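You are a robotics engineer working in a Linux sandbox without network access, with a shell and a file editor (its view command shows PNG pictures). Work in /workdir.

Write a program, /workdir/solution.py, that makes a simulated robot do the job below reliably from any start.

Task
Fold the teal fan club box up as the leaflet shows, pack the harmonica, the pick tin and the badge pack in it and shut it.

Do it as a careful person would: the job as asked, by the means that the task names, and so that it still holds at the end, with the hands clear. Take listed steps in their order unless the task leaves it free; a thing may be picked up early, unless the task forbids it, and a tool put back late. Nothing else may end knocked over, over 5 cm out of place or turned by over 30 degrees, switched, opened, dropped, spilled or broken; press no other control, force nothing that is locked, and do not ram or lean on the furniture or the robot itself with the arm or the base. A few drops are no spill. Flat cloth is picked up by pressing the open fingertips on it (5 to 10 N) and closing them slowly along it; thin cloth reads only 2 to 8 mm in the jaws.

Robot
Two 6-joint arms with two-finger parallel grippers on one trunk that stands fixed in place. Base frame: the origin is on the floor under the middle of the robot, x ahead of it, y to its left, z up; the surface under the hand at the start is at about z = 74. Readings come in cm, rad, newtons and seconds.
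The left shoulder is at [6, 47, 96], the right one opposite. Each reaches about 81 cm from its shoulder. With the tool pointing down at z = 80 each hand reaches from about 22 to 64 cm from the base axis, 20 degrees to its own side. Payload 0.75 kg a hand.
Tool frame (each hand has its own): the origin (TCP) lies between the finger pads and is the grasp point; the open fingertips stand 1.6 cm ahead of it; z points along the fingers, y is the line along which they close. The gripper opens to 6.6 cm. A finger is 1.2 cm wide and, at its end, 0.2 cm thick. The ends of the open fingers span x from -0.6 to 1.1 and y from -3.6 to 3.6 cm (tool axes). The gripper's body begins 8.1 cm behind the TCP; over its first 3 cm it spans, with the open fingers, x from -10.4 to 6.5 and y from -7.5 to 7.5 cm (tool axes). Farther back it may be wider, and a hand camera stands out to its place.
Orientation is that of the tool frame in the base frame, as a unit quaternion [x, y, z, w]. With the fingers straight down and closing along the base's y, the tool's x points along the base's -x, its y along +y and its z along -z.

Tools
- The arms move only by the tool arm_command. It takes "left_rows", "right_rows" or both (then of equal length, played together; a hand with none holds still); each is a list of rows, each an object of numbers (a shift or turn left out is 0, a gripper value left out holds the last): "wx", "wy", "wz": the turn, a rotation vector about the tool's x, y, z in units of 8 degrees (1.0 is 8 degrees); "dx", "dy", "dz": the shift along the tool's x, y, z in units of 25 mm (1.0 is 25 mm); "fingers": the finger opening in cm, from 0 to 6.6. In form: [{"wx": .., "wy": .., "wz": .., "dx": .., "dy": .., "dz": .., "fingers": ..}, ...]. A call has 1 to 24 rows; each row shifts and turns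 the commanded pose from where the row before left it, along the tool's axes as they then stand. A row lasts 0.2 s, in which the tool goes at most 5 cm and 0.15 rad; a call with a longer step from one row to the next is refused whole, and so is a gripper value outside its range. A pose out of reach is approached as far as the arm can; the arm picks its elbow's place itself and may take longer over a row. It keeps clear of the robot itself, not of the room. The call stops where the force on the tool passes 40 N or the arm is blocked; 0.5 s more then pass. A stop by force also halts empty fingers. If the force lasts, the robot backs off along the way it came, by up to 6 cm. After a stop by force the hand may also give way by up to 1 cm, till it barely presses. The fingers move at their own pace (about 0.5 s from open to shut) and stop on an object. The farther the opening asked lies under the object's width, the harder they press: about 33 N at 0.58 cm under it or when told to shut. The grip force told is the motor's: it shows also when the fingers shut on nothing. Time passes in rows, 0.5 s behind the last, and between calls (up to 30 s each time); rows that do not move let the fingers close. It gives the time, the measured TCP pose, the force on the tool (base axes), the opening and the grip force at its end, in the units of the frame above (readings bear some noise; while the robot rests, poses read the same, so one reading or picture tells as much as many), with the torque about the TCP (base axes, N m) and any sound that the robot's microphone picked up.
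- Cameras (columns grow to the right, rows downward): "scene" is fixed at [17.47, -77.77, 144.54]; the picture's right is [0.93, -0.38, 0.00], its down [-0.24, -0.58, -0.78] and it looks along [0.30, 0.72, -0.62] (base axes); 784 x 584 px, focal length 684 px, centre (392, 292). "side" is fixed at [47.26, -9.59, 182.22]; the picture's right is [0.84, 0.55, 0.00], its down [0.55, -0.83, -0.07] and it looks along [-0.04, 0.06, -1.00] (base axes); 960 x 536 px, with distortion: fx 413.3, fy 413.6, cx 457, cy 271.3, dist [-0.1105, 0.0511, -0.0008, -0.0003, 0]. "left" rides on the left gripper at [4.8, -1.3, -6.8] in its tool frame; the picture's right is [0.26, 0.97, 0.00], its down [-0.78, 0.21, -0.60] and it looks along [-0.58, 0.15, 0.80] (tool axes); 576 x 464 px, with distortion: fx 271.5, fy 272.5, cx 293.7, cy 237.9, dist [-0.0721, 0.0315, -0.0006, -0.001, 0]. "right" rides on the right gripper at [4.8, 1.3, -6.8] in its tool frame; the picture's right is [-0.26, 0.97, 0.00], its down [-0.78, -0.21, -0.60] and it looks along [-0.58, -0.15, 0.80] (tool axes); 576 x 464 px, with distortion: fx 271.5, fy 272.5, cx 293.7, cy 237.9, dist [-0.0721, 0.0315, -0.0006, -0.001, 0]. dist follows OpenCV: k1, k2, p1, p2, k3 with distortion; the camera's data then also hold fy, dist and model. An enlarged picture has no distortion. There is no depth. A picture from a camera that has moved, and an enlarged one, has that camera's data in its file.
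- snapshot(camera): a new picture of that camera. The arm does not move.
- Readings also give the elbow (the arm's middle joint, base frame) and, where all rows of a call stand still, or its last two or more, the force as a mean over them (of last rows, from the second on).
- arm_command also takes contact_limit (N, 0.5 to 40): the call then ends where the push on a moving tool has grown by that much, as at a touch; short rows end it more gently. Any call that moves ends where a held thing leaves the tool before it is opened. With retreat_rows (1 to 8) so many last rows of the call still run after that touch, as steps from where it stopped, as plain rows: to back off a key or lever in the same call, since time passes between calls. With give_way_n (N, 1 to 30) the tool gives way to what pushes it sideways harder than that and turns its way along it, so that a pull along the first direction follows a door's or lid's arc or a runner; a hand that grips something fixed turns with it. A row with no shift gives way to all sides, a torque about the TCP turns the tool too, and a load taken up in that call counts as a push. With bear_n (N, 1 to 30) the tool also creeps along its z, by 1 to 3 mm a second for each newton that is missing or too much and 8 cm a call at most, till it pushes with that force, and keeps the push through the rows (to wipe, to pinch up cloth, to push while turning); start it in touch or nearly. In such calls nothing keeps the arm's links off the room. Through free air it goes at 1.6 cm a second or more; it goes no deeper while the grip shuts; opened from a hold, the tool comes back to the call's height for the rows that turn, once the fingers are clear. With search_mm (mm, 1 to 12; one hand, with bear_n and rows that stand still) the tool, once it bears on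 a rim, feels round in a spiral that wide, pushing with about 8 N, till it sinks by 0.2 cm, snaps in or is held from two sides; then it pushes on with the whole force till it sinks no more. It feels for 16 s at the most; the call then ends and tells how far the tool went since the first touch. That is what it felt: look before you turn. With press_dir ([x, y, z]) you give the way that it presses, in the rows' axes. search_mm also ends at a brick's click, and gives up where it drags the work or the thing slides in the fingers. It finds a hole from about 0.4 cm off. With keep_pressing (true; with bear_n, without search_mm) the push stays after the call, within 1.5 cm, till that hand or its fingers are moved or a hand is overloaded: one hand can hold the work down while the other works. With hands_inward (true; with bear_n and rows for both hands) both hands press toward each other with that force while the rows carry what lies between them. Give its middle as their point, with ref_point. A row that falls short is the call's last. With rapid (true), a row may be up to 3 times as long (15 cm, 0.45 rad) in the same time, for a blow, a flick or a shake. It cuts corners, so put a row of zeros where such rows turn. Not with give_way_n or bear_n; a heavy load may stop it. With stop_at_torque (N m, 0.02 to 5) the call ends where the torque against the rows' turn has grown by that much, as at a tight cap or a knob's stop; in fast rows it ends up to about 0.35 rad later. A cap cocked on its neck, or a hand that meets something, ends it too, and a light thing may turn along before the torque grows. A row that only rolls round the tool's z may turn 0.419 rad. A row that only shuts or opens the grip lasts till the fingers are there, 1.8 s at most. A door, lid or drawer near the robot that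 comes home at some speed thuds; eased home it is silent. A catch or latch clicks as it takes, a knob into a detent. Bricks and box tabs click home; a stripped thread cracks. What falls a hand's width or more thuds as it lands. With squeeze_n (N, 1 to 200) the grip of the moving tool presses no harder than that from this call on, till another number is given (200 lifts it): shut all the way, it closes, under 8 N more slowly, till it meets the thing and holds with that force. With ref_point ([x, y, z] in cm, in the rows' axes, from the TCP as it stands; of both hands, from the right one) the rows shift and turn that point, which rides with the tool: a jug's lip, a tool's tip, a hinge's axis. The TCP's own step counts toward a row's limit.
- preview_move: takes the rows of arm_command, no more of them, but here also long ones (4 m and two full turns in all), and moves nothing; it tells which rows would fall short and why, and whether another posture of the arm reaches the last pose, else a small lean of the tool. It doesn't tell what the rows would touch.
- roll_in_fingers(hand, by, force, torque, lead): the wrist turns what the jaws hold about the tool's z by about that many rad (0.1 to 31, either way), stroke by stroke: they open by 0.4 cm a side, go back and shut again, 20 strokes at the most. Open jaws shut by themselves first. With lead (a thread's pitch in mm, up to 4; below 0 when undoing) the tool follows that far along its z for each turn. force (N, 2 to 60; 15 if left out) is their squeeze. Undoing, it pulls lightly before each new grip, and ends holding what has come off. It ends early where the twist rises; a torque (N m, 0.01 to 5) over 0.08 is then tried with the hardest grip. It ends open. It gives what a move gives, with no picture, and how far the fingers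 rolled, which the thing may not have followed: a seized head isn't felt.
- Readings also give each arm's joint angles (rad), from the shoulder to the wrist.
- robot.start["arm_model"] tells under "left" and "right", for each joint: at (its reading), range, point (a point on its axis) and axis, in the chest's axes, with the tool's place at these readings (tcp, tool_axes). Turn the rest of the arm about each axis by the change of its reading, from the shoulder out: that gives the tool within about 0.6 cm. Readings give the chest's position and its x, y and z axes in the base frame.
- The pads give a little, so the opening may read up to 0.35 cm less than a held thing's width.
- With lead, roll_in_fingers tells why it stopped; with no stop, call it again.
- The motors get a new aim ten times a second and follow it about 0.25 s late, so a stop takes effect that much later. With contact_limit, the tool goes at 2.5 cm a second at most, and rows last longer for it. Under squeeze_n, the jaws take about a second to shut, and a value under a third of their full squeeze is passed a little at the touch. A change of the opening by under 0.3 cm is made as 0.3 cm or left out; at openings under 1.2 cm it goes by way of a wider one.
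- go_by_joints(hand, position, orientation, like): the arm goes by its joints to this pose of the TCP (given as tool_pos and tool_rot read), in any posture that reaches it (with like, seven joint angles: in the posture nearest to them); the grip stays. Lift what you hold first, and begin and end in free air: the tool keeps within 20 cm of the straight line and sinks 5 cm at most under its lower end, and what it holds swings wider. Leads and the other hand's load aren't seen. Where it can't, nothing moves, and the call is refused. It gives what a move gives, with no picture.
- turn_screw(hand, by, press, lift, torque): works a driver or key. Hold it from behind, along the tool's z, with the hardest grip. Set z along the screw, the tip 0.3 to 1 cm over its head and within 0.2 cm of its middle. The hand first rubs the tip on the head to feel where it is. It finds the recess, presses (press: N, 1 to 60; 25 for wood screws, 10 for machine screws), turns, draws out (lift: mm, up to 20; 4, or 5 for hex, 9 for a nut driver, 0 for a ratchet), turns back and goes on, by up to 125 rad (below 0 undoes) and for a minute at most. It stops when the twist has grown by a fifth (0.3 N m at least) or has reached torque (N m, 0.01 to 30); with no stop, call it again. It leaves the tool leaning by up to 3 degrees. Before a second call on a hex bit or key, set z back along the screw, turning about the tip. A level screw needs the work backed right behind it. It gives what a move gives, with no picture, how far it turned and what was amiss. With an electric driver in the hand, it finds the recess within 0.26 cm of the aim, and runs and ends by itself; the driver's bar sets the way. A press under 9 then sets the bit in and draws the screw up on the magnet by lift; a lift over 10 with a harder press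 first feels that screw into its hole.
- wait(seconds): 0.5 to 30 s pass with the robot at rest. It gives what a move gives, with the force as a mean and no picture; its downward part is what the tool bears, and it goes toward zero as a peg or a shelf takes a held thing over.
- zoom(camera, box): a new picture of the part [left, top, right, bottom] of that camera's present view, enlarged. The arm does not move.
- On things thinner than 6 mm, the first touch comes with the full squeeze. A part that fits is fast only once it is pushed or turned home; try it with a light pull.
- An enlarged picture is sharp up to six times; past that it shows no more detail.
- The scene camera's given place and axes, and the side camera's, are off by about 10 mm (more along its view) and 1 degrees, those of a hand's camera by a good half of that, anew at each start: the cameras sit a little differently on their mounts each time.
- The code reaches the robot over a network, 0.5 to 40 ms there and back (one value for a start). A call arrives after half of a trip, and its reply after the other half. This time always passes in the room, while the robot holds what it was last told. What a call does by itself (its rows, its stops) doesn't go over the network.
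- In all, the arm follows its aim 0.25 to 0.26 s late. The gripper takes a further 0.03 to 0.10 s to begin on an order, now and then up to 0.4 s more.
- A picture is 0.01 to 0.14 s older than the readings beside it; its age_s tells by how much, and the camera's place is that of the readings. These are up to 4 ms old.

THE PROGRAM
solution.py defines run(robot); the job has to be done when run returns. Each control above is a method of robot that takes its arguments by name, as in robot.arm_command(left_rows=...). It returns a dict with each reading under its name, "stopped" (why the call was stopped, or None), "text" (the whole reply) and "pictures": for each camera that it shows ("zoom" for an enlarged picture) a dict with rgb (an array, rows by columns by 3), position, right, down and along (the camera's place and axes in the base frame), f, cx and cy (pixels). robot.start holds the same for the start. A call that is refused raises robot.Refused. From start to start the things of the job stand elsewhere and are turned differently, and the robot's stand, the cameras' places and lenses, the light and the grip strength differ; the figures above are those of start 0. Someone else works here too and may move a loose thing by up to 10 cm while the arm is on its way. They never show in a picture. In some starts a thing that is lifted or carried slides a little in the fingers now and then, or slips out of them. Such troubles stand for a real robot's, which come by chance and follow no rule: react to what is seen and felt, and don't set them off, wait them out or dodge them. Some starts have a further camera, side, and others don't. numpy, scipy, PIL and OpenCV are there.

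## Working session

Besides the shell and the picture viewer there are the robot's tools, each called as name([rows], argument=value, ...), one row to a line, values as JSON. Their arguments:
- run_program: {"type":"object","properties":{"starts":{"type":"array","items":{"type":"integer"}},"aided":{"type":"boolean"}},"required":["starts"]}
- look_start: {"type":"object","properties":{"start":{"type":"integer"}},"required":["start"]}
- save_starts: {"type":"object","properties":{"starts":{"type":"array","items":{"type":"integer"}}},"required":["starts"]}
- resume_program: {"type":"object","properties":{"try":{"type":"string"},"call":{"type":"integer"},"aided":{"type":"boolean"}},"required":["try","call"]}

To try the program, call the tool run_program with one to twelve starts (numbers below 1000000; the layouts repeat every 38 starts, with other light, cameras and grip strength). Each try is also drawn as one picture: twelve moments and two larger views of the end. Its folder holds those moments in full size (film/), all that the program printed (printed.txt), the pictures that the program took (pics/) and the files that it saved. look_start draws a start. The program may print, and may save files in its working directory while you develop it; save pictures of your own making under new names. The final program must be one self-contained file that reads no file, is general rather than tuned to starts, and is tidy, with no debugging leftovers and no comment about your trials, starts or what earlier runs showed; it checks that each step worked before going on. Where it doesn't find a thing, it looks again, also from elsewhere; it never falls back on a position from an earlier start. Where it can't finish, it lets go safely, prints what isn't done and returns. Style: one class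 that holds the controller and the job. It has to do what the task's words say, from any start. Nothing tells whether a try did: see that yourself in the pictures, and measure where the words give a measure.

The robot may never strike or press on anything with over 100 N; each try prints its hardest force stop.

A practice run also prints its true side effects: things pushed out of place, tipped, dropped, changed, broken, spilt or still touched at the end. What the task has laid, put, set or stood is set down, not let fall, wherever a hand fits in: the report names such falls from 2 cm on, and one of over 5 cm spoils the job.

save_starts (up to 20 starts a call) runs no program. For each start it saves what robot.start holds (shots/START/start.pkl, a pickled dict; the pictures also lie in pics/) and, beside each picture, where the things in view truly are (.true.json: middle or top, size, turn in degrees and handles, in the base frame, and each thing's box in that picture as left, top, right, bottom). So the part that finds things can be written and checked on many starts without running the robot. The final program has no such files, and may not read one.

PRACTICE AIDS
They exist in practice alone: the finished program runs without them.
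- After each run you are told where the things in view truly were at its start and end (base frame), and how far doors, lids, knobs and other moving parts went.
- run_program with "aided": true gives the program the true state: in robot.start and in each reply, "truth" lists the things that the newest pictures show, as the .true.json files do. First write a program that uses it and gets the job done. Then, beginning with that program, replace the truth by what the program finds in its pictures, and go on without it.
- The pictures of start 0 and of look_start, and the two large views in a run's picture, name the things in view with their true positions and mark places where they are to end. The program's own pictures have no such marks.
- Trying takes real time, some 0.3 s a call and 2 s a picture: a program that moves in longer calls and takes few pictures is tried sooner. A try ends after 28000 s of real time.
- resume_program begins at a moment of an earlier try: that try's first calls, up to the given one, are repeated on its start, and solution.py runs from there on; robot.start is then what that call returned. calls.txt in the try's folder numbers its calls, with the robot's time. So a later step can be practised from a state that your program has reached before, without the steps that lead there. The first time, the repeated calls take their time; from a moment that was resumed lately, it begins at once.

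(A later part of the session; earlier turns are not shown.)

```bash
cd /workdir && cp -r src src_v11 && cat src/a_geom.py
```

```text
"""Fold the teal mailer box as its leaflet shows, pack the three gifts and shut the lid.

Lengths are in cm and fold angles in degrees.  The box frame has its origin in the middle
of the floor panel: u points to the far side, v to the front wall, w up.
"""
import itertools
import re

import cv2
import numpy as np
from scipy.ndimage import gaussian_filter1d
from scipy.spatial.transform import Rotation

TABLE = 74.0
HALF = 0.15  # half the card's thickness
HANDS = ("left", "right")
OPEN = 6.6
TIP = 1.6  # the fingertips' lead over the TCP
DOWN = np.diag([-1.0, 1.0, -1.0])
X, Y, Z = np.eye(3)
SIGN = {"far": 1, "near": -1, "front": 1, "back": -1}
SIDES = ("near", "far")
STAND = 20.0, 84.0  # the robot's stand lies nearer than this x and lower than this z
BODY = np.array([(-10.4, 0, -8.1), (-10.4, 0, -13), (6.5, 0, -5.8), (0, -7.5, -8.1), (0, 7.5, -8.1)])
# Size of each gift; its place in the box (u, v, yaw); and its tilt as it is set down there, which
# keeps the fingers off the walls and the wrist within reach.
GIFTS = {"harmonica": ((10.2, 2.7, 1.9), (-0.5, -5.0, 180), 32),
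         "pick tin": ((6.2, 4.6, 1.9), (-2.9, 1.8, 90), 5),
         "badge pack": ((8.5, 5.0, 2.0), (3.3, 2.1, 90), -10)}
BOARD = 0.9  # thickness of the board that the gifts lie on


class Trouble(Exception):
    """A step could not be done."""


class Hitch(Trouble):
    """Something went otherwise than planned; the step may be tried again."""


# ---------------------------------------------------------------- geometry

def unit(v):
    v = np.asarray(v, float)
    return v / np.linalg.norm(v)


def turn(vector):
    """Rotation matrix of a rotation vector in radians."""
    return cv2.Rodrigues(np.asarray(vector, float))[0]


def rot(axis, degrees):
    return turn(unit(axis) * np.radians(degrees))


def rotvec(matrix):
    return Rotation.from_matrix(matrix).as_rotvec()


def frame(rotation=np.eye(3), origin=(0, 0, 0)):
    pose = np.eye(4)
    pose[:3, :3], pose[:3, 3] = rotation, origin
    return pose


def about(point, rotation):
    return frame(rotation, point - rotation @ point)


def inverse(pose):
    return frame(pose[:3, :3].T, -pose[:3, :3].T @ pose[:3, 3])


def carry(pose, points):
    return np.asarray(points, float) @ pose[:3, :3].T + pose[:3, 3]


def twist(six):
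    return frame(turn(six[3:]), six[:3])


def polar(degrees):
    return np.array([np.cos(np.radians(degrees)), np.sin(np.radians(degrees))])


def wrap(degrees):
    return (degrees + 180) % 360 - 180


def within(polygon, points):
    a, b = polygon, np.roll(polygon, -1, 0)
    x, y = points[:, :1], points[:, 1:2]
    cut = (b[:, 0] - a[:, 0]) * (y - a[:, 1]) / (b[:, 1] - a[:, 1] + 1e-12) + a[:, 0]
    return (((a[:, 1] > y) != (b[:, 1] > y)) & (x < cut)).sum(1) % 2 == 1


def attitude(lean, spin):
    """Tool axes: fingers down, spun about the vertical, then leant so that they point along lean."""
    return turn(np.radians([lean[1], -lean[0], 0])) @ rot(Z, spin) @ DOWN


def lean_and_spin(rotation):
    along = rotation[:, 2]
    size = np.hypot(*along[:2])
    lean = along[:2] / max(size, 1e-9) * np.degrees(np.arctan2(size, -along[2]))
    upright = turn(np.radians([-lean[1], lean[0], 0])) @ rotation
    return lean, np.degrees(np.arctan2(-upright[0, 1], upright[1, 1]))


# ---------------------------------------------------------------- the blank

def make_panels():
    """Name -> (parent, point on the crease, crease axis, anticlockwise outline when flat)."""
    def mirrored(half):
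        return half + [(-u, v) for u, v in half[::-1]]

    panels = {
        "floor": (None, (0, 0), (1, 0), mirrored([(8.15, -8.66), (8.15, 8.66)])),
        "front": ("floor", (0, 8.66), (1, 0), mirrored([(8.15, 8.66), (8.15, 13.66)])),
        "top": ("front", (0, 13.66), (1, 0), mirrored([(7.82, 13.66), (7.82, 14.32)])),
        "inner": ("top", (0, 14.32), (1, 0), mirrored(
            [(7.82, 14.32), (7.57, 19.1), (6.15, 19.1), (5.95, 19.4), (2.95, 19.4), (2.75, 19.1)])),
        "back": ("floor", (0, -8.66), (-1, 0), mirrored([(8.15, -13.66), (8.15, -8.66)])),
        "lid": ("back", (0, -13.66), (-1, 0), mirrored([(7.82, -29.8), (7.82, -13.66)])),
        "flap": ("lid", (0, -29.8), (-1, 0), mirrored([(6.05, -33.95), (7.2, -29.8)])),
    }
    for name, sign in (("near", -1), ("far", 1)):
        parts = {
            "": ("floor", (8.15, 0), (0, -sign), [(8.15, -8.33), (13.15, -8.33), (13.15, 8.33), (8.15, 8.33)]),
            " front ear": (name, (0, 8.33), (1, 0),
                           [(8.45, 8.33), (12.98, 8.33), (12.98, 12.15), (12.0, 14.26), (8.45, 14.26)]),
            " back ear": (name, (0, -8.33), (-1, 0),
                          [(8.45, -14.14), (11.98, -14.14), (12.98, -12.1), (12.98, -8.33), (8.45, -8.33)]),
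            " wing": ("lid", (7.82, 0), (0, -sign), [(7.82, -29.1), (11.87, -27.6), (11.87, -18.8), (10.92, -16.95),
                                                     (9.83, -15.47), (8.85, -14.68), (7.82, -14.27)]),
        }
        for part, (parent, (u, v), axis, outline) in parts.items():
            panels[name + part] = (parent, (sign * u, v), axis, [(sign * a, b) for a, b in outline][::sign])
    return {name: (parent, np.array([*point, 0.0]), np.array([*axis, 0.0]), np.array(outline, float))
            for name, (parent, point, axis, outline) in panels.items()}


PANELS = make_panels()
NAMES = list(PANELS)
CREASES = NAMES[1:]
SEARCHED_WITH = {"front": "inner", "back": "lid"}
SLOTS = [np.array([(u + a * 1.8, 8.0 + b * 0.21) for a, b in ((-1, -1), (-1, 1), (1, 1), (1, -1))])
         for u in (-4.45, 4.45)]


def carried_by(crease, panel):
    return panel is not None and (panel == crease or carried_by(crease, PANELS[panel][0]))


CARRIES = np.array([[carried_by(crease, panel) for panel in NAMES] for crease in CREASES])


def springback(angle):
    """The angle at which a crease comes to rest after being bent that far."""
    return max(0, 0.6 * (angle - 15))


def panel_frames(box, angles):
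    frames = {"floor": box}
    for name, angle in zip(CREASES, angles):
        parent, point, axis, _ = PANELS[name]
        frames[name] = frames[parent] @ about(point, rot(axis, angle))
    return np.array([frames[name] for name in NAMES])


def make_edges(step=0.5):
    """Points along all cut edges: panel number, place on the flat blank, direction."""
    outlines = [(k, PANELS[name][3]) for k, name in enumerate(NAMES)] + [(0, slot) for slot in SLOTS]
    panel, place, way = [], [], []
    for k, outline in outlines:
        for a, b in zip(outline, np.roll(outline, -1, 0)):
            count = int(np.linalg.norm(b - a) / step)
            for share in (np.arange(count) + 0.5) / max(count, 1):
                point, along = a + share * (b - a), unit(b - a)
                beyond = (point + 0.05 * np.array([along[1], -along[0]]))[None]
                crease = any(within(other, beyond)[0] for _, other in outlines[:len(NAMES)])
                in_slot = any(within(slot, beyond)[0] for slot in SLOTS)
                panel.append((k, crease and not in_slot))
                place.append([*point, 0])
                way.append([*along, 0])
    return np.array(panel)[:, 0], np.array(panel)[:, 1] == 1, np.array(place), np.array(way)


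EDGE_PANEL, EDGE_IS_CREASE, EDGE_PLACE, EDGE_WAY = make_edges()


def first_hit(frames, eye, rays):
    """How far along each ray the first panel lies, and its number (-1 for none)."""
    depth, which = np.full(len(rays), np.inf), np.full(len(rays), -1)
    for k, pose in enumerate(frames):
        start, way = carry(inverse(pose), eye), rays @ pose[:3, :3]
        for face in (-HALF, HALF):
            reach = (face - start[2]) / np.where(abs(way[:, 2]) < 1e-9, 1e-9, way[:, 2])
            spot = (start + reach[:, None] * way)[:, :2]
            hit = (reach > 0) & (reach < depth) & within(PANELS[NAMES[k]][3], spot)
            if k == 0:
                hit &= ~within(SLOTS[0], spot) & ~within(SLOTS[1], spot)
            depth[hit], which[hit] = reach[hit], k
    return depth, which


# ---------------------------------------------------------------- pictures

def read_picture(data):
    axes = np.column_stack([data["right"], data["down"], data["along"]])
    return {"rgb": data["rgb"],
            "smooth": cv2.GaussianBlur(data["rgb"].astype("f4"), (0, 0), 0.8),
            "pose": frame(Rotation.from_matrix(axes).as_matrix(), data["position"]),
            "lens": np.array([[data["f"], 0, data["cx"] - 0.5], [0, data.get("fy", data["f"]), data["cy"] - 0.5],
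                              [0, 0, 1.0]]),
            "dist": np.array(data.get("dist", np.zeros(5)), float)}


def project(picture, pose, points):
    """Pixels of base-frame points for a camera at pose; far outside the picture for points behind it."""
    local = carry(inverse(pose), points)
    depth = np.maximum(local[..., 2], 1e-3)
    x, y = np.clip(local[..., 0] / depth, -3, 3), np.clip(local[..., 1] / depth, -3, 3)
    k1, k2, p1, p2, k3 = picture["dist"]
    r = x * x + y * y
    gain = 1 + r * (k1 + r * (k2 + r * k3))
    bent = np.stack([x * gain + 2 * p1 * x * y + p2 * (r + 2 * x * x),
                     y * gain + p1 * (r + 2 * y * y) + 2 * p2 * x * y], -1)
    return np.where(local[..., 2:] > 1, bent * np.diag(picture["lens"])[:2] + picture["lens"][:2, 2], -1e4)


def rays_of(picture, pose, pixels):
    flat = cv2.undistortPoints(np.asarray(pixels, float).reshape(-1, 1, 2), picture["lens"], picture["dist"])
    return np.column_stack([flat.reshape(-1, 2), np.ones(len(flat))]) @ pose[:3, :3].T


def in_view(picture, pixels, margin=3):
    height, width = picture["rgb"].shape[:2]
    return ((pixels > margin) & (pixels < (width - 1 - margin, height - 1 - margin))).all(-1)


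def colours_at(picture, pixels):
    return cv2.remap(picture["smooth"], pixels[..., 0].astype("f4"), pixels[..., 1].astype("f4"), cv2.INTER_LINEAR)


def tealness(colours):
    return (colours[..., 1] - colours[..., 0]) / (colours[..., 1] + colours[..., 0] + 12)


def visible_edges(picture, pose, frames, wanted=True):
    """Where the camera sees a teal face end: edge number, point in its panel, pixel, outward normal."""
    own = frames[EDGE_PANEL]

    def placed(local):
        return np.einsum("nij,nj->ni", own[:, :3, :3], local) + own[:, :3, 3]

    def pixels_of(local):
        return project(picture, pose, placed(local))

    middle = pixels_of(EDGE_PLACE)
    normal = (pixels_of(EDGE_PLACE + 0.05 * EDGE_WAY) - middle)[:, ::-1] * (1, -1)
    normal /= np.linalg.norm(normal, axis=1)[:, None] + 1e-9
    normal *= np.sign(((pixels_of(EDGE_PLACE + 0.05 * np.cross(EDGE_WAY, Z)) - middle) * normal).sum(1))[:, None]
    face = np.sign(((pose[:3, 3] - own[:, :3, 3]) * own[:, :3, 2]).sum(1))
    cut_width = 2 * ((pixels_of(EDGE_PLACE - HALF * face[:, None] * Z) - middle) * normal).sum(1)
    face = np.where(EDGE_IS_CREASE & (cut_width > 0), -face, face)
    cut_width = np.where(EDGE_IS_CREASE, 0, np.maximum(cut_width, 0))
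    local = EDGE_PLACE + HALF * face[:, None] * Z
    pixels = pixels_of(local)
    index = np.flatnonzero(in_view(picture, pixels) & normal.any(1) & wanted)
    if len(index):
        beyond = pixels[index] + (cut_width[index, None] + 1) * normal[index]
        depth, behind = first_hit(frames, pose[:3, 3], rays_of(picture, pose, beyond))
        free = depth > carry(inverse(pose), placed(local)[index])[:, 2] + 0.8
        index = index[free & ((behind < 0) | (cut_width[index] > 1.5))]
    return index, local[index], pixels[index], normal[index]


def best_peak(strength, allowed, steps, reach):
    """For each row, the offset of the strongest allowed peak (nearer ones are favoured) and its height."""
    peak = (strength >= np.roll(strength, 1, 1)) & (strength > np.roll(strength, -1, 1))
    score = np.where(peak & allowed & (abs(steps) <= reach), strength * np.exp(-0.5 * (steps / reach) ** 2), 0)
    rows, k = np.arange(len(score)), np.clip(score.argmax(1), 1, len(steps) - 2)
    a, b, c = strength[rows, k - 1], strength[rows, k], strength[rows, k + 1]
    return steps[k] + 0.25 * (a - c) / np.minimum(a - 2 * b + c, -1e-6), score.max(1)


def match_outline(picture, pixels, normals, reach):
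    """Search along each normal for the end of the teal: found, offset."""
    steps = np.arange(-np.max(reach) - 6, np.max(reach) + 6.01, 0.5)
    colours = colours_at(picture, pixels[:, None] + steps[None, :, None] * normals[:, None])
    red, teal = colours[..., 0], tealness(colours)
    inside, red_inside = np.roll(teal, 4, 1), np.roll(red, 4, 1)
    tan_outside = np.max([(np.roll(teal, -k, 1) < 0.5 * inside) & (np.roll(red, -k, 1) > 1.05 * red_inside)
                          for k in (2, 4, 7)], 0)
    fall = np.gradient(gaussian_filter1d(red - colours[..., 1], 1.0, axis=1), axis=1)
    offset, score = best_peak(fall, (inside > 0.1) & tan_outside, steps, np.reshape(reach, (-1, 1)))
    return score > 1, offset


def edge_votes(picture, pixels, normals):
    """How well the picture bears out these edges."""
    if len(pixels) == 0:
        return 0
    found = match_outline(picture, pixels, normals, 4.0)[0]
    inside = colours_at(picture, (pixels - 5 * normals)[None])[0]
    return np.where(found, 1, -0.3 * (tealness(inside) > 0.1) - (tealness(inside) < -0.06) * (inside[:, 0] > 70)).sum()


def agreement(picture, pose, frames, wanted):
    """For each panel, how many of the wanted edge points the picture shows, and how many it belies."""
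    index, _, pixels, normals = visible_edges(picture, pose, frames, wanted)
    if len(index) == 0:
        return np.zeros((2, len(NAMES)))
    found = match_outline(picture, pixels, normals, 3.0)[0]
    inside, outside = (teal_evidence(colours_at(picture, (pixels + k * normals)[None])[0]) for k in (-4, 8))
    bare = first_hit(frames, pose[:3, 3], rays_of(picture, pose, pixels + 8 * normals))[1] < 0
    belied = ~found & ((inside < 0) | (inside + outside == 2) & bare)
    return np.array([np.bincount(EDGE_PANEL[index], counted, len(NAMES)) for counted in (found, belied)])


MAP_ORIGIN, MAP_CELL, MAP_SHAPE = np.array([0.0, -80.0]), 0.5, (200, 280)
MAP_XY = MAP_ORIGIN + MAP_CELL * np.dstack(np.meshgrid(*map(np.arange, MAP_SHAPE), indexing="ij"))


def from_above(picture, pose, height, places=MAP_XY):
    """The picture's colours on a level grid; black where it shows nothing."""
    points = np.dstack([places, np.full(places.shape[:2], height)])
    return colours_at(picture, project(picture, pose, points))


def teal_evidence(colours):
    """1 for the card's teal, -1 for anything else that is bright, 0 for the robot and for shade."""
    teal = tealness(colours)
    return (teal > 0.12) * 1.0 - ((teal < -0.04) & (colours[..., 0] > 60))


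def silhouette(faces, view, yaw):
    """The map cells that these faces hide, round the place that the line of sight (view) leads to."""
    half = 90
    mask = np.zeros((2 * half + 1,) * 2, "u1")
    for corners in faces:
        turned = corners @ rot(Z, yaw).T
        shadow = turned - turned[:, 2:] * (turned + view) / np.minimum(turned[:, 2:] + view[2], -5)
        cv2.fillPoly(mask, [np.round(shadow[:, 1::-1] / MAP_CELL + half).astype("i4")], 1)
    return mask


def silhouette_score(evidence, sure, whole):
    """For each cell of a map, how well a silhouette fits there: evidence in its sure part, and none round that."""
    template = 1.0 * sure - (cv2.dilate(sure, np.ones((13, 13), "u1")) > whole)
    return cv2.filter2D(evidence, -1, template / sure.sum(), borderType=cv2.BORDER_CONSTANT)


def chroma(colours):
    """Log ratios of red to green and of green to blue."""
    return -np.diff(np.log(colours + 4), axis=-1)


def wood_colour(picture):
    colours = picture["smooth"]
    return np.median(colours[(tealness(colours) < -0.04) & (colours[..., 0] > 70)], 0)


def gift_evidence(name, colours, wood):
    """1 for a gift's colours, -1 for others, 0 for what may hide them: the fingers, deep shade and glare."""
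    red, yellow = np.moveaxis(chroma(colours) - chroma(wood), -1, 0)
    light = colours.max(-1) / wood.max()
    if name == "pick tin":
        own = (red > 0.32) & (yellow < -0.1)
    elif name == "badge pack":
        own = (yellow > 0.2) & (abs(red) < 0.3)
    else:
        own = (yellow < -0.2) & (abs(red + 0.22) < 0.13) & (light > 0.5) | (abs(red - 0.35) < 0.17) & (abs(yellow + 0.1) < 0.15)
    unsure = (light < 0.3) | (colours[..., 1] > 1.35 * wood[1]) & (name == "badge pack")
    return np.where(own & (light > 0.2), 1.0, unsure - 1.0)


def is_ground(colours, wood):
    """Where a picture shows the table, the board or the card."""
    wooden = (abs(chroma(colours) - chroma(wood)) < 0.15).all(-1) & (colours.max(-1) > 0.5 * wood.max())
    return wooden | (tealness(colours) > 0.12)


def table_edge(picture, pose, wood):
    """The x from which on a picture shows the table's top."""
    colours = from_above(picture, pose, TABLE, MAP_XY[:, abs(MAP_XY[0, :, 1] + 10) < 40])
    wooden = (abs(chroma(colours) - chroma(wood)) < 0.12).all(-1) & (colours.max(-1) > 0.6 * wood.max())
    solid = cv2.morphologyEx(wooden.astype("u1"), cv2.MORPH_OPEN, np.ones((5, 5)))
    return np.percentile(MAP_XY[solid.argmax(0)[solid.any(0)], 0, 0], 25) if solid.any() else np.inf


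def gift_corners(name, place):
    """The corners, lower four first, of a gift that lies at place (x, y, z of its underside, yaw)."""
    corners = [(a / 2, b / 2, c) for c in (0, 1) for a, b in ((-1, -1), (1, -1), (1, 1), (-1, 1))]
    return carry(frame(rot(Z, place[3]), place[:3]), np.multiply(corners, GIFTS[name][0]))


def covered(evidence, pixels):
    """The evidence within the convex hull of these pixels."""
    mask = np.zeros(evidence.shape, "u1")
    cv2.fillConvexPoly(mask, cv2.convexHull(np.round(16 * np.clip(pixels, -2000, 2000)).astype("i4")), 1, shift=4)
    return evidence[mask > 0]


def climb(score, start, steps):
    """Go from start to where score is highest, by ever smaller steps."""
    place = np.array(start, float)
    for size in (1, 1, 1, 0.5, 0.5, 0.25, 0.25, 0.25, 0.12, 0.12, 0.06):
        for step in np.multiply(steps, size):
            place = max((place, place + step, place - step), key=score)
    return place
```

```bash
cd /workdir && cat src/b_core.py
```

```text
# Layout of the estimate: box (x, y, yaw), fold angles, joint and camera-mount errors of each
# arm, errors of the fixed cameras, and the jitter of the newest picture.
BOX, FOLDS = slice(0, 3), slice(3, 17)
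ERRORS = {"left": slice(17, 29), "right": slice(29, 41), "scene": slice(41, 47), "side": slice(47, 53)}
JITTER = slice(53, 59)
ARM_SPREAD = [0.015, 0.015, 0.015, 0.05, 0.05, 0.05] + [0.45] * 3 + [0.01] * 3
FIXED_SPREAD = [1.2, 1.2, 2.0, 0.018, 0.018, 0.018]
JITTER_SPREAD = np.array([0.04] * 3 + [0.002] * 3)
CREEP = 1.5  # how far a raised fold may have moved by itself since it was last seen
JOINTS = [0, 1, 3, 4, 5, 6]
STIFFNESS = np.array([60, 240, 260, 70, 300, 30])  # of the joints, N m per rad
# Silhouette of a finger in the tool frame (y from its inner tip), as straight pieces.
FINGER_LINES = np.array([[(1.32, 1.34, -0.9), (0.8, 0.2, 1.67)], [(0.55, 0.01, 1.67), (-0.17, 0.0, 1.67)],
                         [(-0.17, 0.0, 1.67), (-1.11, 0.26, -0.9)]])


class BoxPacker:
    def __init__(self, robot):
        self.robot = robot
        self.reading = robot.start
        self.arms = {}
        for hand in HANDS:
            model = robot.start["arm_model"][hand]
            self.arms[hand] = {
                "rest": np.array(model["at"])[JOINTS],
                "range": np.array(model["range"])[JOINTS],
                "points": np.array(model["point"])[JOINTS] + robot.start["chest position"],
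                "axes": np.array([unit(model["axis"][k]) for k in JOINTS]),
                "tool": frame(Rotation.from_matrix(np.transpose(model["tool_axes"])).as_matrix(),
                              np.add(model["tcp"], robot.start["chest position"]))}
        self.mount = {hand: inverse(self.read_pose(hand)) @ read_picture(robot.start["pictures"][hand])["pose"]
                      for hand in HANDS}
        self.command = {hand: self.read_pose(hand) for hand in HANDS}
        self.aim = {hand: self.read_joints(hand) for hand in HANDS}
        self.slack = {hand: np.zeros(6) for hand in HANDS}
        self.learnt = {hand: np.zeros((2, 6)) for hand in HANDS}
        self.fixed_cameras = [name for name in ("scene", "side") if name in robot.start["pictures"]]
        self.holding = dict.fromkeys(HANDS)
        self.wood = {name: wood_colour(read_picture(data)) for name, data in robot.start["pictures"].items()}
        self.edge = STAND[0]  # x of the table's near edge
        self.gifts = {}  # where each was last seen
        self.fetched_at = None  # the left hand's pose as it took the gift that it carries
        self.ground = 0.0  # height of a fingertip that bears on the card
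        self.clicks = 0
        self.state = np.zeros(59)
        self.state[BOX] = 40, -12, 0
        self.cover = np.diag(np.square([3, 3, 4] + [0.3] * 14 + ARM_SPREAD * 2 + FIXED_SPREAD * 2 + [1] * 6))

    # ------------------------------------------------------------ kinematics

    def read_pose(self, hand):
        return frame(Rotation.from_quat(self.reading[hand + "_tool_rot"]).as_matrix(),
                     self.reading[hand + "_tool_pos"])

    def read_joints(self, hand):
        return np.array(self.reading[hand + "_joint angles"])[JOINTS]

    def forward(self, hand, joints):
        """Tool pose and Jacobian at these joint angles."""
        arm, chain, points, axes = self.arms[hand], np.eye(4), [], []
        for point, axis, angle in zip(arm["points"], arm["axes"], joints - arm["rest"]):
            points.append(carry(chain, point))
            axes.append(chain[:3, :3] @ axis)
            chain = chain @ about(point, turn(axis * angle))
        tool = chain @ arm["tool"]
        return tool, np.hstack([np.cross(axes, tool[:3, 3] - points), axes]).T

    def solve(self, hand, pose, seed):
        """Joint angles near seed that reach pose, or None."""
        joints = seed.copy()
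        for _ in range(30):
            tool, jacobian = self.forward(hand, joints)
            miss = np.r_[pose[:3, 3] - tool[:3, 3], rotvec(pose[:3, :3] @ tool[:3, :3].T)]
            if abs(miss[:3]).max() < 0.002 and abs(miss[3:]).max() < 1e-4:
                return joints
            step = np.linalg.lstsq(jacobian, miss, rcond=None)[0]
            joints += step * min(1, 0.4 / abs(step).max())
            joints[2] = max(joints[2], 0.2)
        return None

    def joint_errors(self, hand):
        return self.state[ERRORS[hand]][:6]

    def tool(self, hand):
        """Where the tool truly is."""
        joints = self.read_joints(hand)
        return (self.forward(hand, joints + self.joint_errors(hand))[0] @ inverse(self.forward(hand, joints)[0])
                @ self.read_pose(hand))

    def posture(self, hand, pose):
        """True joint angles for pose with the elbow up and the wrist unflipped, or None if out of range."""
        arm = self.arms[hand]
        wrist = carry(pose, [0, 0, -20]) - arm["points"][1]
        home = arm["points"][4] - arm["points"][1]
        swing = np.radians(wrap(np.degrees(np.arctan2(wrist[1], wrist[0]) - np.arctan2(home[1], home[0]))))
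        seed = np.array([arm["rest"][0] + swing * arm["axes"][0, 2], 0.6, 1.2, 0, 1.3, 0])
        start = self.forward(hand, seed)[0]
        seed[5] += np.radians(wrap(lean_and_spin(pose[:3, :3])[1] - lean_and_spin(start[:3, :3])[1])) \
            * np.sign(arm["axes"][5, 2])
        joints = self.solve(hand, pose, seed)
        if joints is None:
            return None
        joints[5] = np.radians(wrap(np.degrees(joints[5])))
        return joints if self.in_range(hand, joints, 0.12) and joints[2] > 0.4 else None

    def reaches(self, hand, pose):
        return (carry(pose, BODY)[:, ::2] > STAND).any(1).all() and self.posture(hand, pose) is not None

    def in_range(self, hand, joints, margin):
        low, high = self.arms[hand]["range"].T
        return ((joints - self.joint_errors(hand) > low + margin) & (joints - self.joint_errors(hand) < high - margin)).all()

    # ------------------------------------------------------------ motion

    def hear(self, reading):
        self.reading = reading
        self.clicks += sum(line.count("click") for line in reading["text"].splitlines() if line.startswith("heard"))

    def dwell(self, seconds=8):
        """A crease takes its set while it is held."""
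        self.hear(self.robot.wait(seconds=seconds))

    def play(self, rows, **options):
        """Send rows ({hand: list}) in calls of at most 24."""
        count = max(map(len, rows.values()))
        for first in range(0, count, 24):
            part = {hand + "_rows": (some + [{"dx": 0}] * (count - len(some)))[first:first + 24]
                    for hand, some in rows.items()}
            self.hear(self.robot.arm_command(**part, **options))
            if self.reading["stopped"]:
                self.after_stop()
                return False
            for shift, angle in re.findall(r"short by ([\d.]+) cm and ([\d.]+) rad", self.reading["text"]):
                if float(shift) > 1 or float(angle) > 0.12:
                    raise Hitch("a pose was out of reach")
        return True

    def after_stop(self):
        """A stop makes both arms hold where they are: take note, and let a hand that pins the box bear on again."""
        holding, self.holding, why = self.holding, dict.fromkeys(HANDS), self.reading["stopped"]
        for hand in HANDS:
            self.aim[hand], self.slack[hand] = self.read_joints(hand), np.zeros(6)
            self.command[hand] = self.forward(hand, self.aim[hand] + self.softness(hand, self.aim[hand]).mean(0))[0]
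        for hand, hold in holding.items():
            if hold:
                self.pin(hand, *hold)
        self.reading["stopped"] = why

    def rows_to(self, hand, joints):
        """Rows that take the commanded pose to these read joint angles."""
        goal, rows = self.forward(hand, joints)[0], []
        whole = inverse(self.command[hand]) @ goal
        count = int(max(np.linalg.norm(whole[:3, 3]) / 4.9, np.linalg.norm(rotvec(whole[:3, :3])) / 0.148)) + 1
        for left in range(count, 0, -1):
            rest = inverse(self.command[hand]) @ goal
            shift, spin = rest[:3, 3] / left, rotvec(rest[:3, :3]) / left
            rows.append(dict(zip(("dx", "dy", "dz", "wx", "wy", "wz"), map(float, np.r_[shift / 2.5, np.degrees(spin) / 8]))))
            self.command[hand] = self.command[hand] @ twist(np.r_[shift, spin])
        return rows

    def stretch(self, hand, point, lean, spin, seed):
        """True joint angles near seed for a pose; out of reach, the tool leans out, the more so in free air."""
        away = unit((point - self.arms[hand]["points"][0])[:2])
        for extra in range(0, 31 if point[2] > TABLE + 9 else 5):
            joints = self.solve(hand, frame(attitude(lean + extra * away, spin), point), seed)
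            if joints is not None and self.in_range(hand, joints, 0.03):
                return joints
        raise Hitch(f"the {hand} hand cannot reach {np.round(point, 1)}")

    def trace(self, hand, poses, pace):
        """True joint angles, one set a row, along straight lines through poses."""
        joints = self.aim[hand] + self.joint_errors(hand)
        last, track = self.forward(hand, joints)[0], []
        for pose in poses:
            (lean_a, spin_a), (lean_b, spin_b) = lean_and_spin(last[:3, :3]), lean_and_spin(pose[:3, :3])
            spin = wrap(spin_b - spin_a)
            limit = self.arms[hand]["range"][5, 1]
            end = self.posture(hand, pose)
            if end is not None and abs(end[5] - joints[5] - np.radians(spin) * np.sign(self.arms[hand]["axes"][5, 2])) > limit:
                spin -= 360 * np.sign(spin)
            swing = np.radians(np.hypot(np.linalg.norm(lean_b - lean_a), spin))
            count = int(max(np.linalg.norm(pose[:3, 3] - last[:3, 3]) / pace, swing / min(0.13, 0.08 * pace))) + 1
            for share in np.arange(1, count + 1) / count:
                joints = self.stretch(hand, last[:3, 3] + share * (pose[:3, 3] - last[:3, 3]),
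                                      lean_a + share * (lean_b - lean_a), spin_a + share * spin, joints)
                track.append(joints)
            last = pose
        return track

    def softness(self, hand, joints):
        """The lead that each joint needs over its aim while it turns down, and while it turns up."""
        wrist = carry(self.forward(hand, joints)[0], [0, 0, -14]) - self.arms[hand]["points"][1]
        load = np.hypot(*wrist[:2]) / 50
        sag = np.radians([0, -1.0 * load, -0.45, 0, -0.05, 0])
        drag = np.radians([0.16, 0.35 + 0.45 * load, 0.36, 0.12, 0.18, 0.15])
        return np.array([sag - drag, sag + drag]) + self.learnt[hand]

    def rows_at(self, hand, joints, force=np.zeros(3)):
        """Rows to these read joint angles, led for friction and for a force (N, base axes) to be exerted."""
        self.aim[hand] = joints
        low, high = self.softness(hand, joints)
        lead = (low + high + self.slack[hand] * (high - low)) / 2
        lead += self.forward(hand, joints)[1][:3].T @ force / 100 / STIFFNESS
        return self.rows_to(hand, joints + lead)

    def rows_for(self, hand, poses, pace=3.0, fingers=None, force=np.zeros(3), firm=False):
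        """Rows through true poses.  If firm, the shoulder's friction is never counted on to help with the force."""
        rows = []
        for joints in self.trace(hand, poses, pace):
            joints = joints - self.joint_errors(hand)
            self.slack[hand] = np.clip(self.slack[hand] + (joints - self.aim[hand]) / np.radians(0.12), -1, 1)
            if firm:
                self.slack[hand][1] = 1
            rows += self.rows_at(hand, joints, force)
        if fingers is not None:
            rows[0]["fingers"] = float(fingers)
        return rows

    def move(self, hand, poses, pace=3.0, fingers=None, rest=0, press=0, push=(0, 0), firm=False, may_stop=False,
             **options):
        """Go through poses, bearing down with press newtons and along u, v with push."""
        self.holding[hand] = None
        for _ in range(5):
            rows = self.rows_for(hand, poses, pace, fingers, self.box()[:3, :3] @ [*push, -press], firm)
            if self.play({hand: rows + [{"dx": 0}] * rest}, **options):
                return True
            if "left the tool" not in self.reading["stopped"] or self.fetched_at is not None:
                break
            gaps = [np.linalg.norm((pose - self.tool(hand))[:3] * (10, 10, 10, 1)) for pose in poses]
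            poses = poses[int(np.argmin(gaps)):]
        if not may_stop:
            raise Hitch(f"the {hand} hand was stopped")
        return False

    def pin(self, hand, pose, press):
        if not self.move(hand, [pose], 0.5, rest=1, press=press, may_stop=True):
            press *= 0.7
            self.move(hand, [pose], 0.5, rest=1, press=press)
        self.holding[hand] = pose, press

    def lag(self, hand):
        """From the TCP to its aim, in base axes."""
        return self.forward(hand, self.aim[hand])[0][:3, 3] - self.read_pose(hand)[:3, 3]

    def settle(self, hand, tolerance=0.1):
        """In free air, work off what friction has left between the tool and its aim."""
        for _ in range(4):
            if np.linalg.norm(self.lag(hand)) < tolerance:
                break
            miss = self.aim[hand] - self.read_joints(hand)
            self.learnt[hand] += 0.8 * miss * [self.slack[hand] == -1, self.slack[hand] == 1]
            self.learnt[hand] = np.clip(self.learnt[hand], -0.02, 0.02)
            self.slack[hand] = np.where(abs(miss) > 0.001, np.sign(miss), self.slack[hand])
            self.play({hand: self.rows_at(hand, self.aim[hand]) + [{"dx": 0}]})

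    def synchronise(self, hand):
        """In free air, make the robot's commanded pose a known one."""
        self.aim[hand], self.slack[hand] = self.read_joints(hand), np.zeros(6)
        self.learnt[hand] = np.zeros((2, 6))
        pose = self.forward(hand, self.aim[hand] + self.softness(hand, self.aim[hand]).mean(0))[0]
        self.hear(self.robot.go_by_joints(hand=hand, position=pose[:3, 3].tolist(),
                                          orientation=Rotation.from_matrix(pose[:3, :3]).as_quat().tolist()))
        self.command[hand] = pose

    def grip(self, hand, opening, rows=3, **options):
        self.play({hand: [{"fingers": float(opening)}] * rows}, **options)

    def width(self, hand):
        return self.reading[hand + "_grip_width"]

    def load(self, hand):
        """The downward push that the motors tell, their friction included."""
        return self.reading[hand + "_ft_force"][2]

    def squeeze(self, hand):
        return self.reading[hand + "_grasp_force"]

    # ------------------------------------------------------------ the estimate

    def box(self, state=None):
        x, y, yaw = (self.state if state is None else state)[BOX]
        return frame(rot(Z, yaw), (x, y, TABLE + HALF))

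    def fold(self, name):
        return self.state[3 + CREASES.index(name)]

    def frames(self, state=None):
        state = self.state if state is None else state
        return panel_frames(self.box(state), state[FOLDS])

    def forget(self, index, spread, value=None):
        """Widen one entry of the estimate, after something may have moved it."""
        self.cover[index, index] += spread ** 2
        if value is not None:
            self.state[index] = value

    def expect(self, name, angle, spread):
        k = 3 + CREASES.index(name)
        self.cover[k], self.cover[:, k] = 0, 0
        self.forget(k, spread, angle)

    def doubt(self, name):
        k = 3 + CREASES.index(name)
        return np.sqrt(self.cover[k, k])

    def loosen_box(self, shift, yaw):
        for index, spread in enumerate((shift, shift, yaw)):
            self.forget(index, spread)

    def camera(self, picture, state=None):
        """Where the camera of this picture truly was."""
        state = self.state if state is None else state
        name, pose = picture["camera"], picture["pose"]
        errors = state[ERRORS[name]]
        if name in HANDS:
            joints = picture["joints"]
            pose = self.forward(name, joints + errors[:6])[0] @ inverse(self.forward(name, joints)[0]) @ pose
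        return pose @ twist(errors[-6:])

    def label(self, name, data):
        picture = dict(read_picture(data), camera=name)
        if name in HANDS:
            picture["joints"] = self.read_joints(name)
        return picture

    def snap(self, name):
        return self.label(name, self.robot.snapshot(camera=name)["pictures"][name])

    def slopes(self, picture, state, points, normals, panels):
        """Derivatives, by the state, of where points on the panels fall along the pixel normals."""
        pose = self.camera(picture, state) @ twist(state[JITTER])
        here = project(picture, pose, points)
        pull = np.column_stack([((project(picture, pose, points + 1e-3 * axis) - here) * normals).sum(1) / 1e-3
                                for axis in np.eye(3)])
        moment = np.cross(points, pull)
        slopes, frames = np.zeros((len(points), len(state))), self.frames(state)
        slopes[:, :2] = pull[:, :2]
        slopes[:, 2] = np.radians(np.cross(points - frames[0, :3, 3], pull)[:, 2])
        for k, name in enumerate(CREASES):
            point, axis = carry(frames[k + 1], PANELS[name][1]), frames[k + 1, :3, :3] @ PANELS[name][2]
            slopes[:, 3 + k] = np.radians(np.cross(points - point, pull) @ axis) * CARRIES[k, panels]
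        for k in np.r_[ERRORS[picture["camera"]], JITTER]:
            nudged = state.copy()
            nudged[k] += 1e-5
            change = (self.camera(picture, nudged) @ twist(nudged[JITTER]) @ inverse(pose) - np.eye(4)) / 1e-5
            slopes[:, k] = -pull @ change[:3, 3] - moment @ change[(2, 0, 1), (1, 2, 0)]
        return slopes

    def fit(self, picture, prior, cover, state, wanted):
        """Refine state on the wanted edges.  Gives the state and its covariance."""
        trust = np.linalg.inv(cover)
        for shrink in (1, 0.7, 0.45, 0.3, 0.18, 0.1, 0, 0):
            index, local, pixels, normals = visible_edges(
                picture, self.camera(picture, state) @ twist(state[JITTER]), self.frames(state), wanted)
            if len(index) < 12:
                return prior, cover
            panels = EDGE_PANEL[index]

            def placed(guess):
                own = self.frames(guess)[panels]
                return np.einsum("nij,nj->ni", own[:, :3, :3], local) + own[:, :3, 3]

            slopes = self.slopes(picture, state, placed(state), normals, panels)
            width = np.sqrt(np.einsum("ni,ij,nj->n", slopes, cover, slopes))
            reach = np.maximum(3.0, shrink * np.minimum(50, 2.2 * width))
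            found, offset = match_outline(picture, pixels, normals, reach)
            found &= abs(offset - slopes @ (prior - state)) < 3.5 * width + 2
            if found.sum() < 12:
                return prior, cover
            goal = pixels + offset[:, None] * normals
            for sharpness in (3, 5, 8):
                scale = np.maximum(0.7, reach / sharpness)
                pose = self.camera(picture, state) @ twist(state[JITTER])
                miss = ((project(picture, pose, placed(state)) - goal) * normals).sum(1)
                weight = found / (1 + (miss / scale) ** 2) / (2 * scale) ** 2
                total = trust + slopes.T @ (slopes * weight[:, None])
                state = state - np.linalg.solve(total, slopes.T @ (weight * miss) + trust @ (state - prior))
        return state, np.linalg.inv(total)

    def search_folds(self, picture, pose, state, group, spreads, wanted):
        """The angles of a group of creases that the picture bears out best; None if it leaves them open."""
        entries, step = np.add(group, 3), 1.0 + len(group)
        choices = np.array(list(itertools.product(*(np.arange(max(-12, middle - 3 * spread), min(130, middle + 3 * spread), step)
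                                                    for middle, spread in zip(state[entries], spreads)))))
        votes, guess = -0.5 * (((choices - state[entries]) / spreads) ** 2).sum(1), state.copy()
        for k, angles in enumerate(choices):
            guess[entries] = angles
            votes[k] += edge_votes(picture, *visible_edges(picture, pose, self.frames(guess), wanted)[2:])
        best = choices[votes.argmax()]
        rival = votes[abs(choices - best).max(1) > 9].max(initial=0)
        return best if votes.max() > max(4 * len(group) ** 2, rival + 2.5) else None

    def track(self, picture, search, heeded):
        """Fit the estimate to the edges of the heeded panels.  Gives how the picture agrees with each panel."""
        prior, cover = self.state.copy(), self.cover.copy()
        prior[JITTER], cover[JITTER], cover[:, JITTER] = 0, 0, 0
        cover[JITTER, JITTER] = np.diag(JITTER_SPREAD ** 2)
        spread = np.sqrt(np.diag(cover)[FOLDS])
        doubtful = spread > 5

        def known():
            return (heeded & ~CARRIES[doubtful].any(0))[EDGE_PANEL]

        state, new_cover = self.fit(picture, prior, cover, prior, known())
        pose = self.camera(picture, state) @ twist(state[JITTER])
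        found_one = False
        for k, name in enumerate(CREASES):
            if not search or not doubtful[k] or CARRIES[:k, k + 1][doubtful[:k]].any():
                continue
            group = [k] + [n for n in range(k + 1, len(CREASES)) if doubtful[n] and CREASES[n] == SEARCHED_WITH.get(name)]
            doubtful[group] = False
            angles = self.search_folds(picture, pose, state, group, spread[group], known() & CARRIES[k][EDGE_PANEL])
            doubtful[group] = angles is None
            if not doubtful[k]:
                state, found_one, entries = state.copy(), True, np.add(group, 3)
                state[entries] = prior[entries] = angles
                cover[entries], cover[:, entries] = 0, 0
                cover[entries, entries] = 3 ** 2
        if found_one:
            state, new_cover = self.fit(picture, prior, cover, state, known())
        self.state, self.cover = state, new_cover
        return agreement(picture, self.camera(picture) @ twist(state[JITTER]), self.frames(), known())

    def correct(self, picture, search=True):
        """Correct the estimate by a picture, allowing for a shifted box and for bent panels.  False if nothing fits."""
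        for k in 3 + np.flatnonzero(CARRIES[self.state[FOLDS] > 10].any(0)[1:]):
            self.cover[k, k] = max(self.cover[k, k], CREEP ** 2)
        state, cover, outcomes = self.state, self.cover, []
        for shift in (0, 1.2, 3):
            heeded, cost = np.ones(len(NAMES), bool), 3 * shift
            while True:
                self.state, self.cover = state.copy(), cover.copy()
                self.loosen_box(shift, 2.5 * shift)
                shown, belied = self.track(picture, search, heeded)
                against, bent = belied.sum() + cost, belied > 5 + shown
                if against < 6 + 0.3 * shown.sum() and not outcomes and heeded.all():
                    return True
                if against < 8 + 0.5 * shown.sum():
                    outcomes.append((shown.sum() - against, self.state, self.cover))
                if not bent.any() or not heeded.all():
                    break
                heeded, cost = ~bent, cost + 0.4 * belied[bent].sum()
        _, self.state, self.cover = max(outcomes, key=lambda outcome: outcome[0], default=(0, state, cover))
        return bool(outcomes)

    def sight_fingers(self, picture):
        """Correct the hand camera's mount from where the open fingers show in its picture."""
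        hand = picture["camera"]
        shares = np.linspace(0.15, 0.85, 6)[:, None, None]
        way = np.tile(FINGER_LINES[:, 1] - FINGER_LINES[:, 0], (6, 1))
        points = (FINGER_LINES[:, 0] + shares * way[:3]).reshape(-1, 3) + [0, self.reading[hand + "_grip_width"] / 2, 0]
        points, way = np.vstack([points, points * (1, -1, 1)]), np.vstack([way, way * (1, -1, 1)])
        columns = np.r_[ERRORS[hand]][6:]
        prior, trust = self.state.copy(), np.linalg.inv(self.cover)

        def pixels_of(places, errors):
            return project(picture, self.mount[hand] @ twist(errors), places)

        state = prior.copy()
        for reach in (12, 8, 5, 3, 3):
            pixels = pixels_of(points, state[columns])
            normals = (pixels_of(points + 0.01 * way, state[columns]) - pixels)[:, ::-1] * (-1, 1)
            normals *= (np.sign(points[:, 1]) / np.linalg.norm(normals, axis=1))[:, None]
            steps = np.arange(-reach - 6, reach + 6.01, 0.5)
            green = colours_at(picture, pixels[:, None] + steps[None, :, None] * normals[:, None])[..., 1]
            offset, score = best_peak(np.gradient(gaussian_filter1d(green, 1.0, axis=1), axis=1),
                                      np.roll(green, -4, 1) > 1.5 * np.roll(green, 4, 1), steps, reach)
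            if (score > 1).mean() < 0.7:
                return False
            slopes = np.zeros((len(points), len(state)))
            slopes[:, columns] = np.column_stack([((pixels_of(points, state[columns] + 1e-5 * nudge) - pixels)
                                                   * normals).sum(1) / 1e-5 for nudge in np.eye(6)])
            weight = (score > 1) / (1 + (2 * offset / reach) ** 2) / 2.5 ** 2
            total = trust + slopes.T @ (slopes * weight[:, None])
            state = state + np.linalg.solve(total, slopes.T @ (weight * offset) - trust @ (state - prior))
        self.state, self.cover = state, np.linalg.inv(total)
        return True

    def place(self, point, lean=(0, 0), spin=0, part=(0.25, 0, TIP)):
        """The TCP pose that brings a part of the tool to a point; point, lean and spin are in the box frame."""
        return self.box() @ frame(attitude(lean, spin), point) @ frame(origin=np.negative(part))

    def locate_box(self, pictures, radius, swing):
        """Find the box, folded as estimated, within radius and swing of its estimated place, the nearer the likelier."""
        corners = [carry(pose, np.column_stack([PANELS[name][3], np.zeros(len(PANELS[name][3]))]))
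                   for name, pose in zip(NAMES, panel_frames(np.eye(4), self.state[FOLDS]))]
        steady = ~(CARRIES[CREASES.index("back")] & (self.fold("back") > 10))
        gaps, turns = np.linalg.norm(MAP_XY - self.state[:2], axis=2) / radius, np.arange(-swing, swing + 1, 3)
        scores = np.where(gaps < 1, -0.35 * gaps, -np.inf) - 0.15 * abs(turns[:, None, None]) / swing
        for picture in pictures:
            pose = self.camera(picture)
            evidence = cv2.morphologyEx(teal_evidence(from_above(picture, pose, TABLE)), cv2.MORPH_CLOSE, np.ones((15, 15)))
            for score, yaw in zip(scores, self.state[2] + turns):
                view = (self.box() - pose)[:3, 3]
                score += silhouette_score(evidence, silhouette(itertools.compress(corners, steady), view, yaw),
                                          silhouette(corners, view, yaw))
        best, row, column = np.unravel_index(scores.argmax(), scores.shape)
        self.cover[BOX], self.cover[:, BOX] = 0, 0
        self.state[BOX] = *MAP_XY[row, column], self.state[2] + turns[best]
        self.loosen_box(2.5, 4)
```

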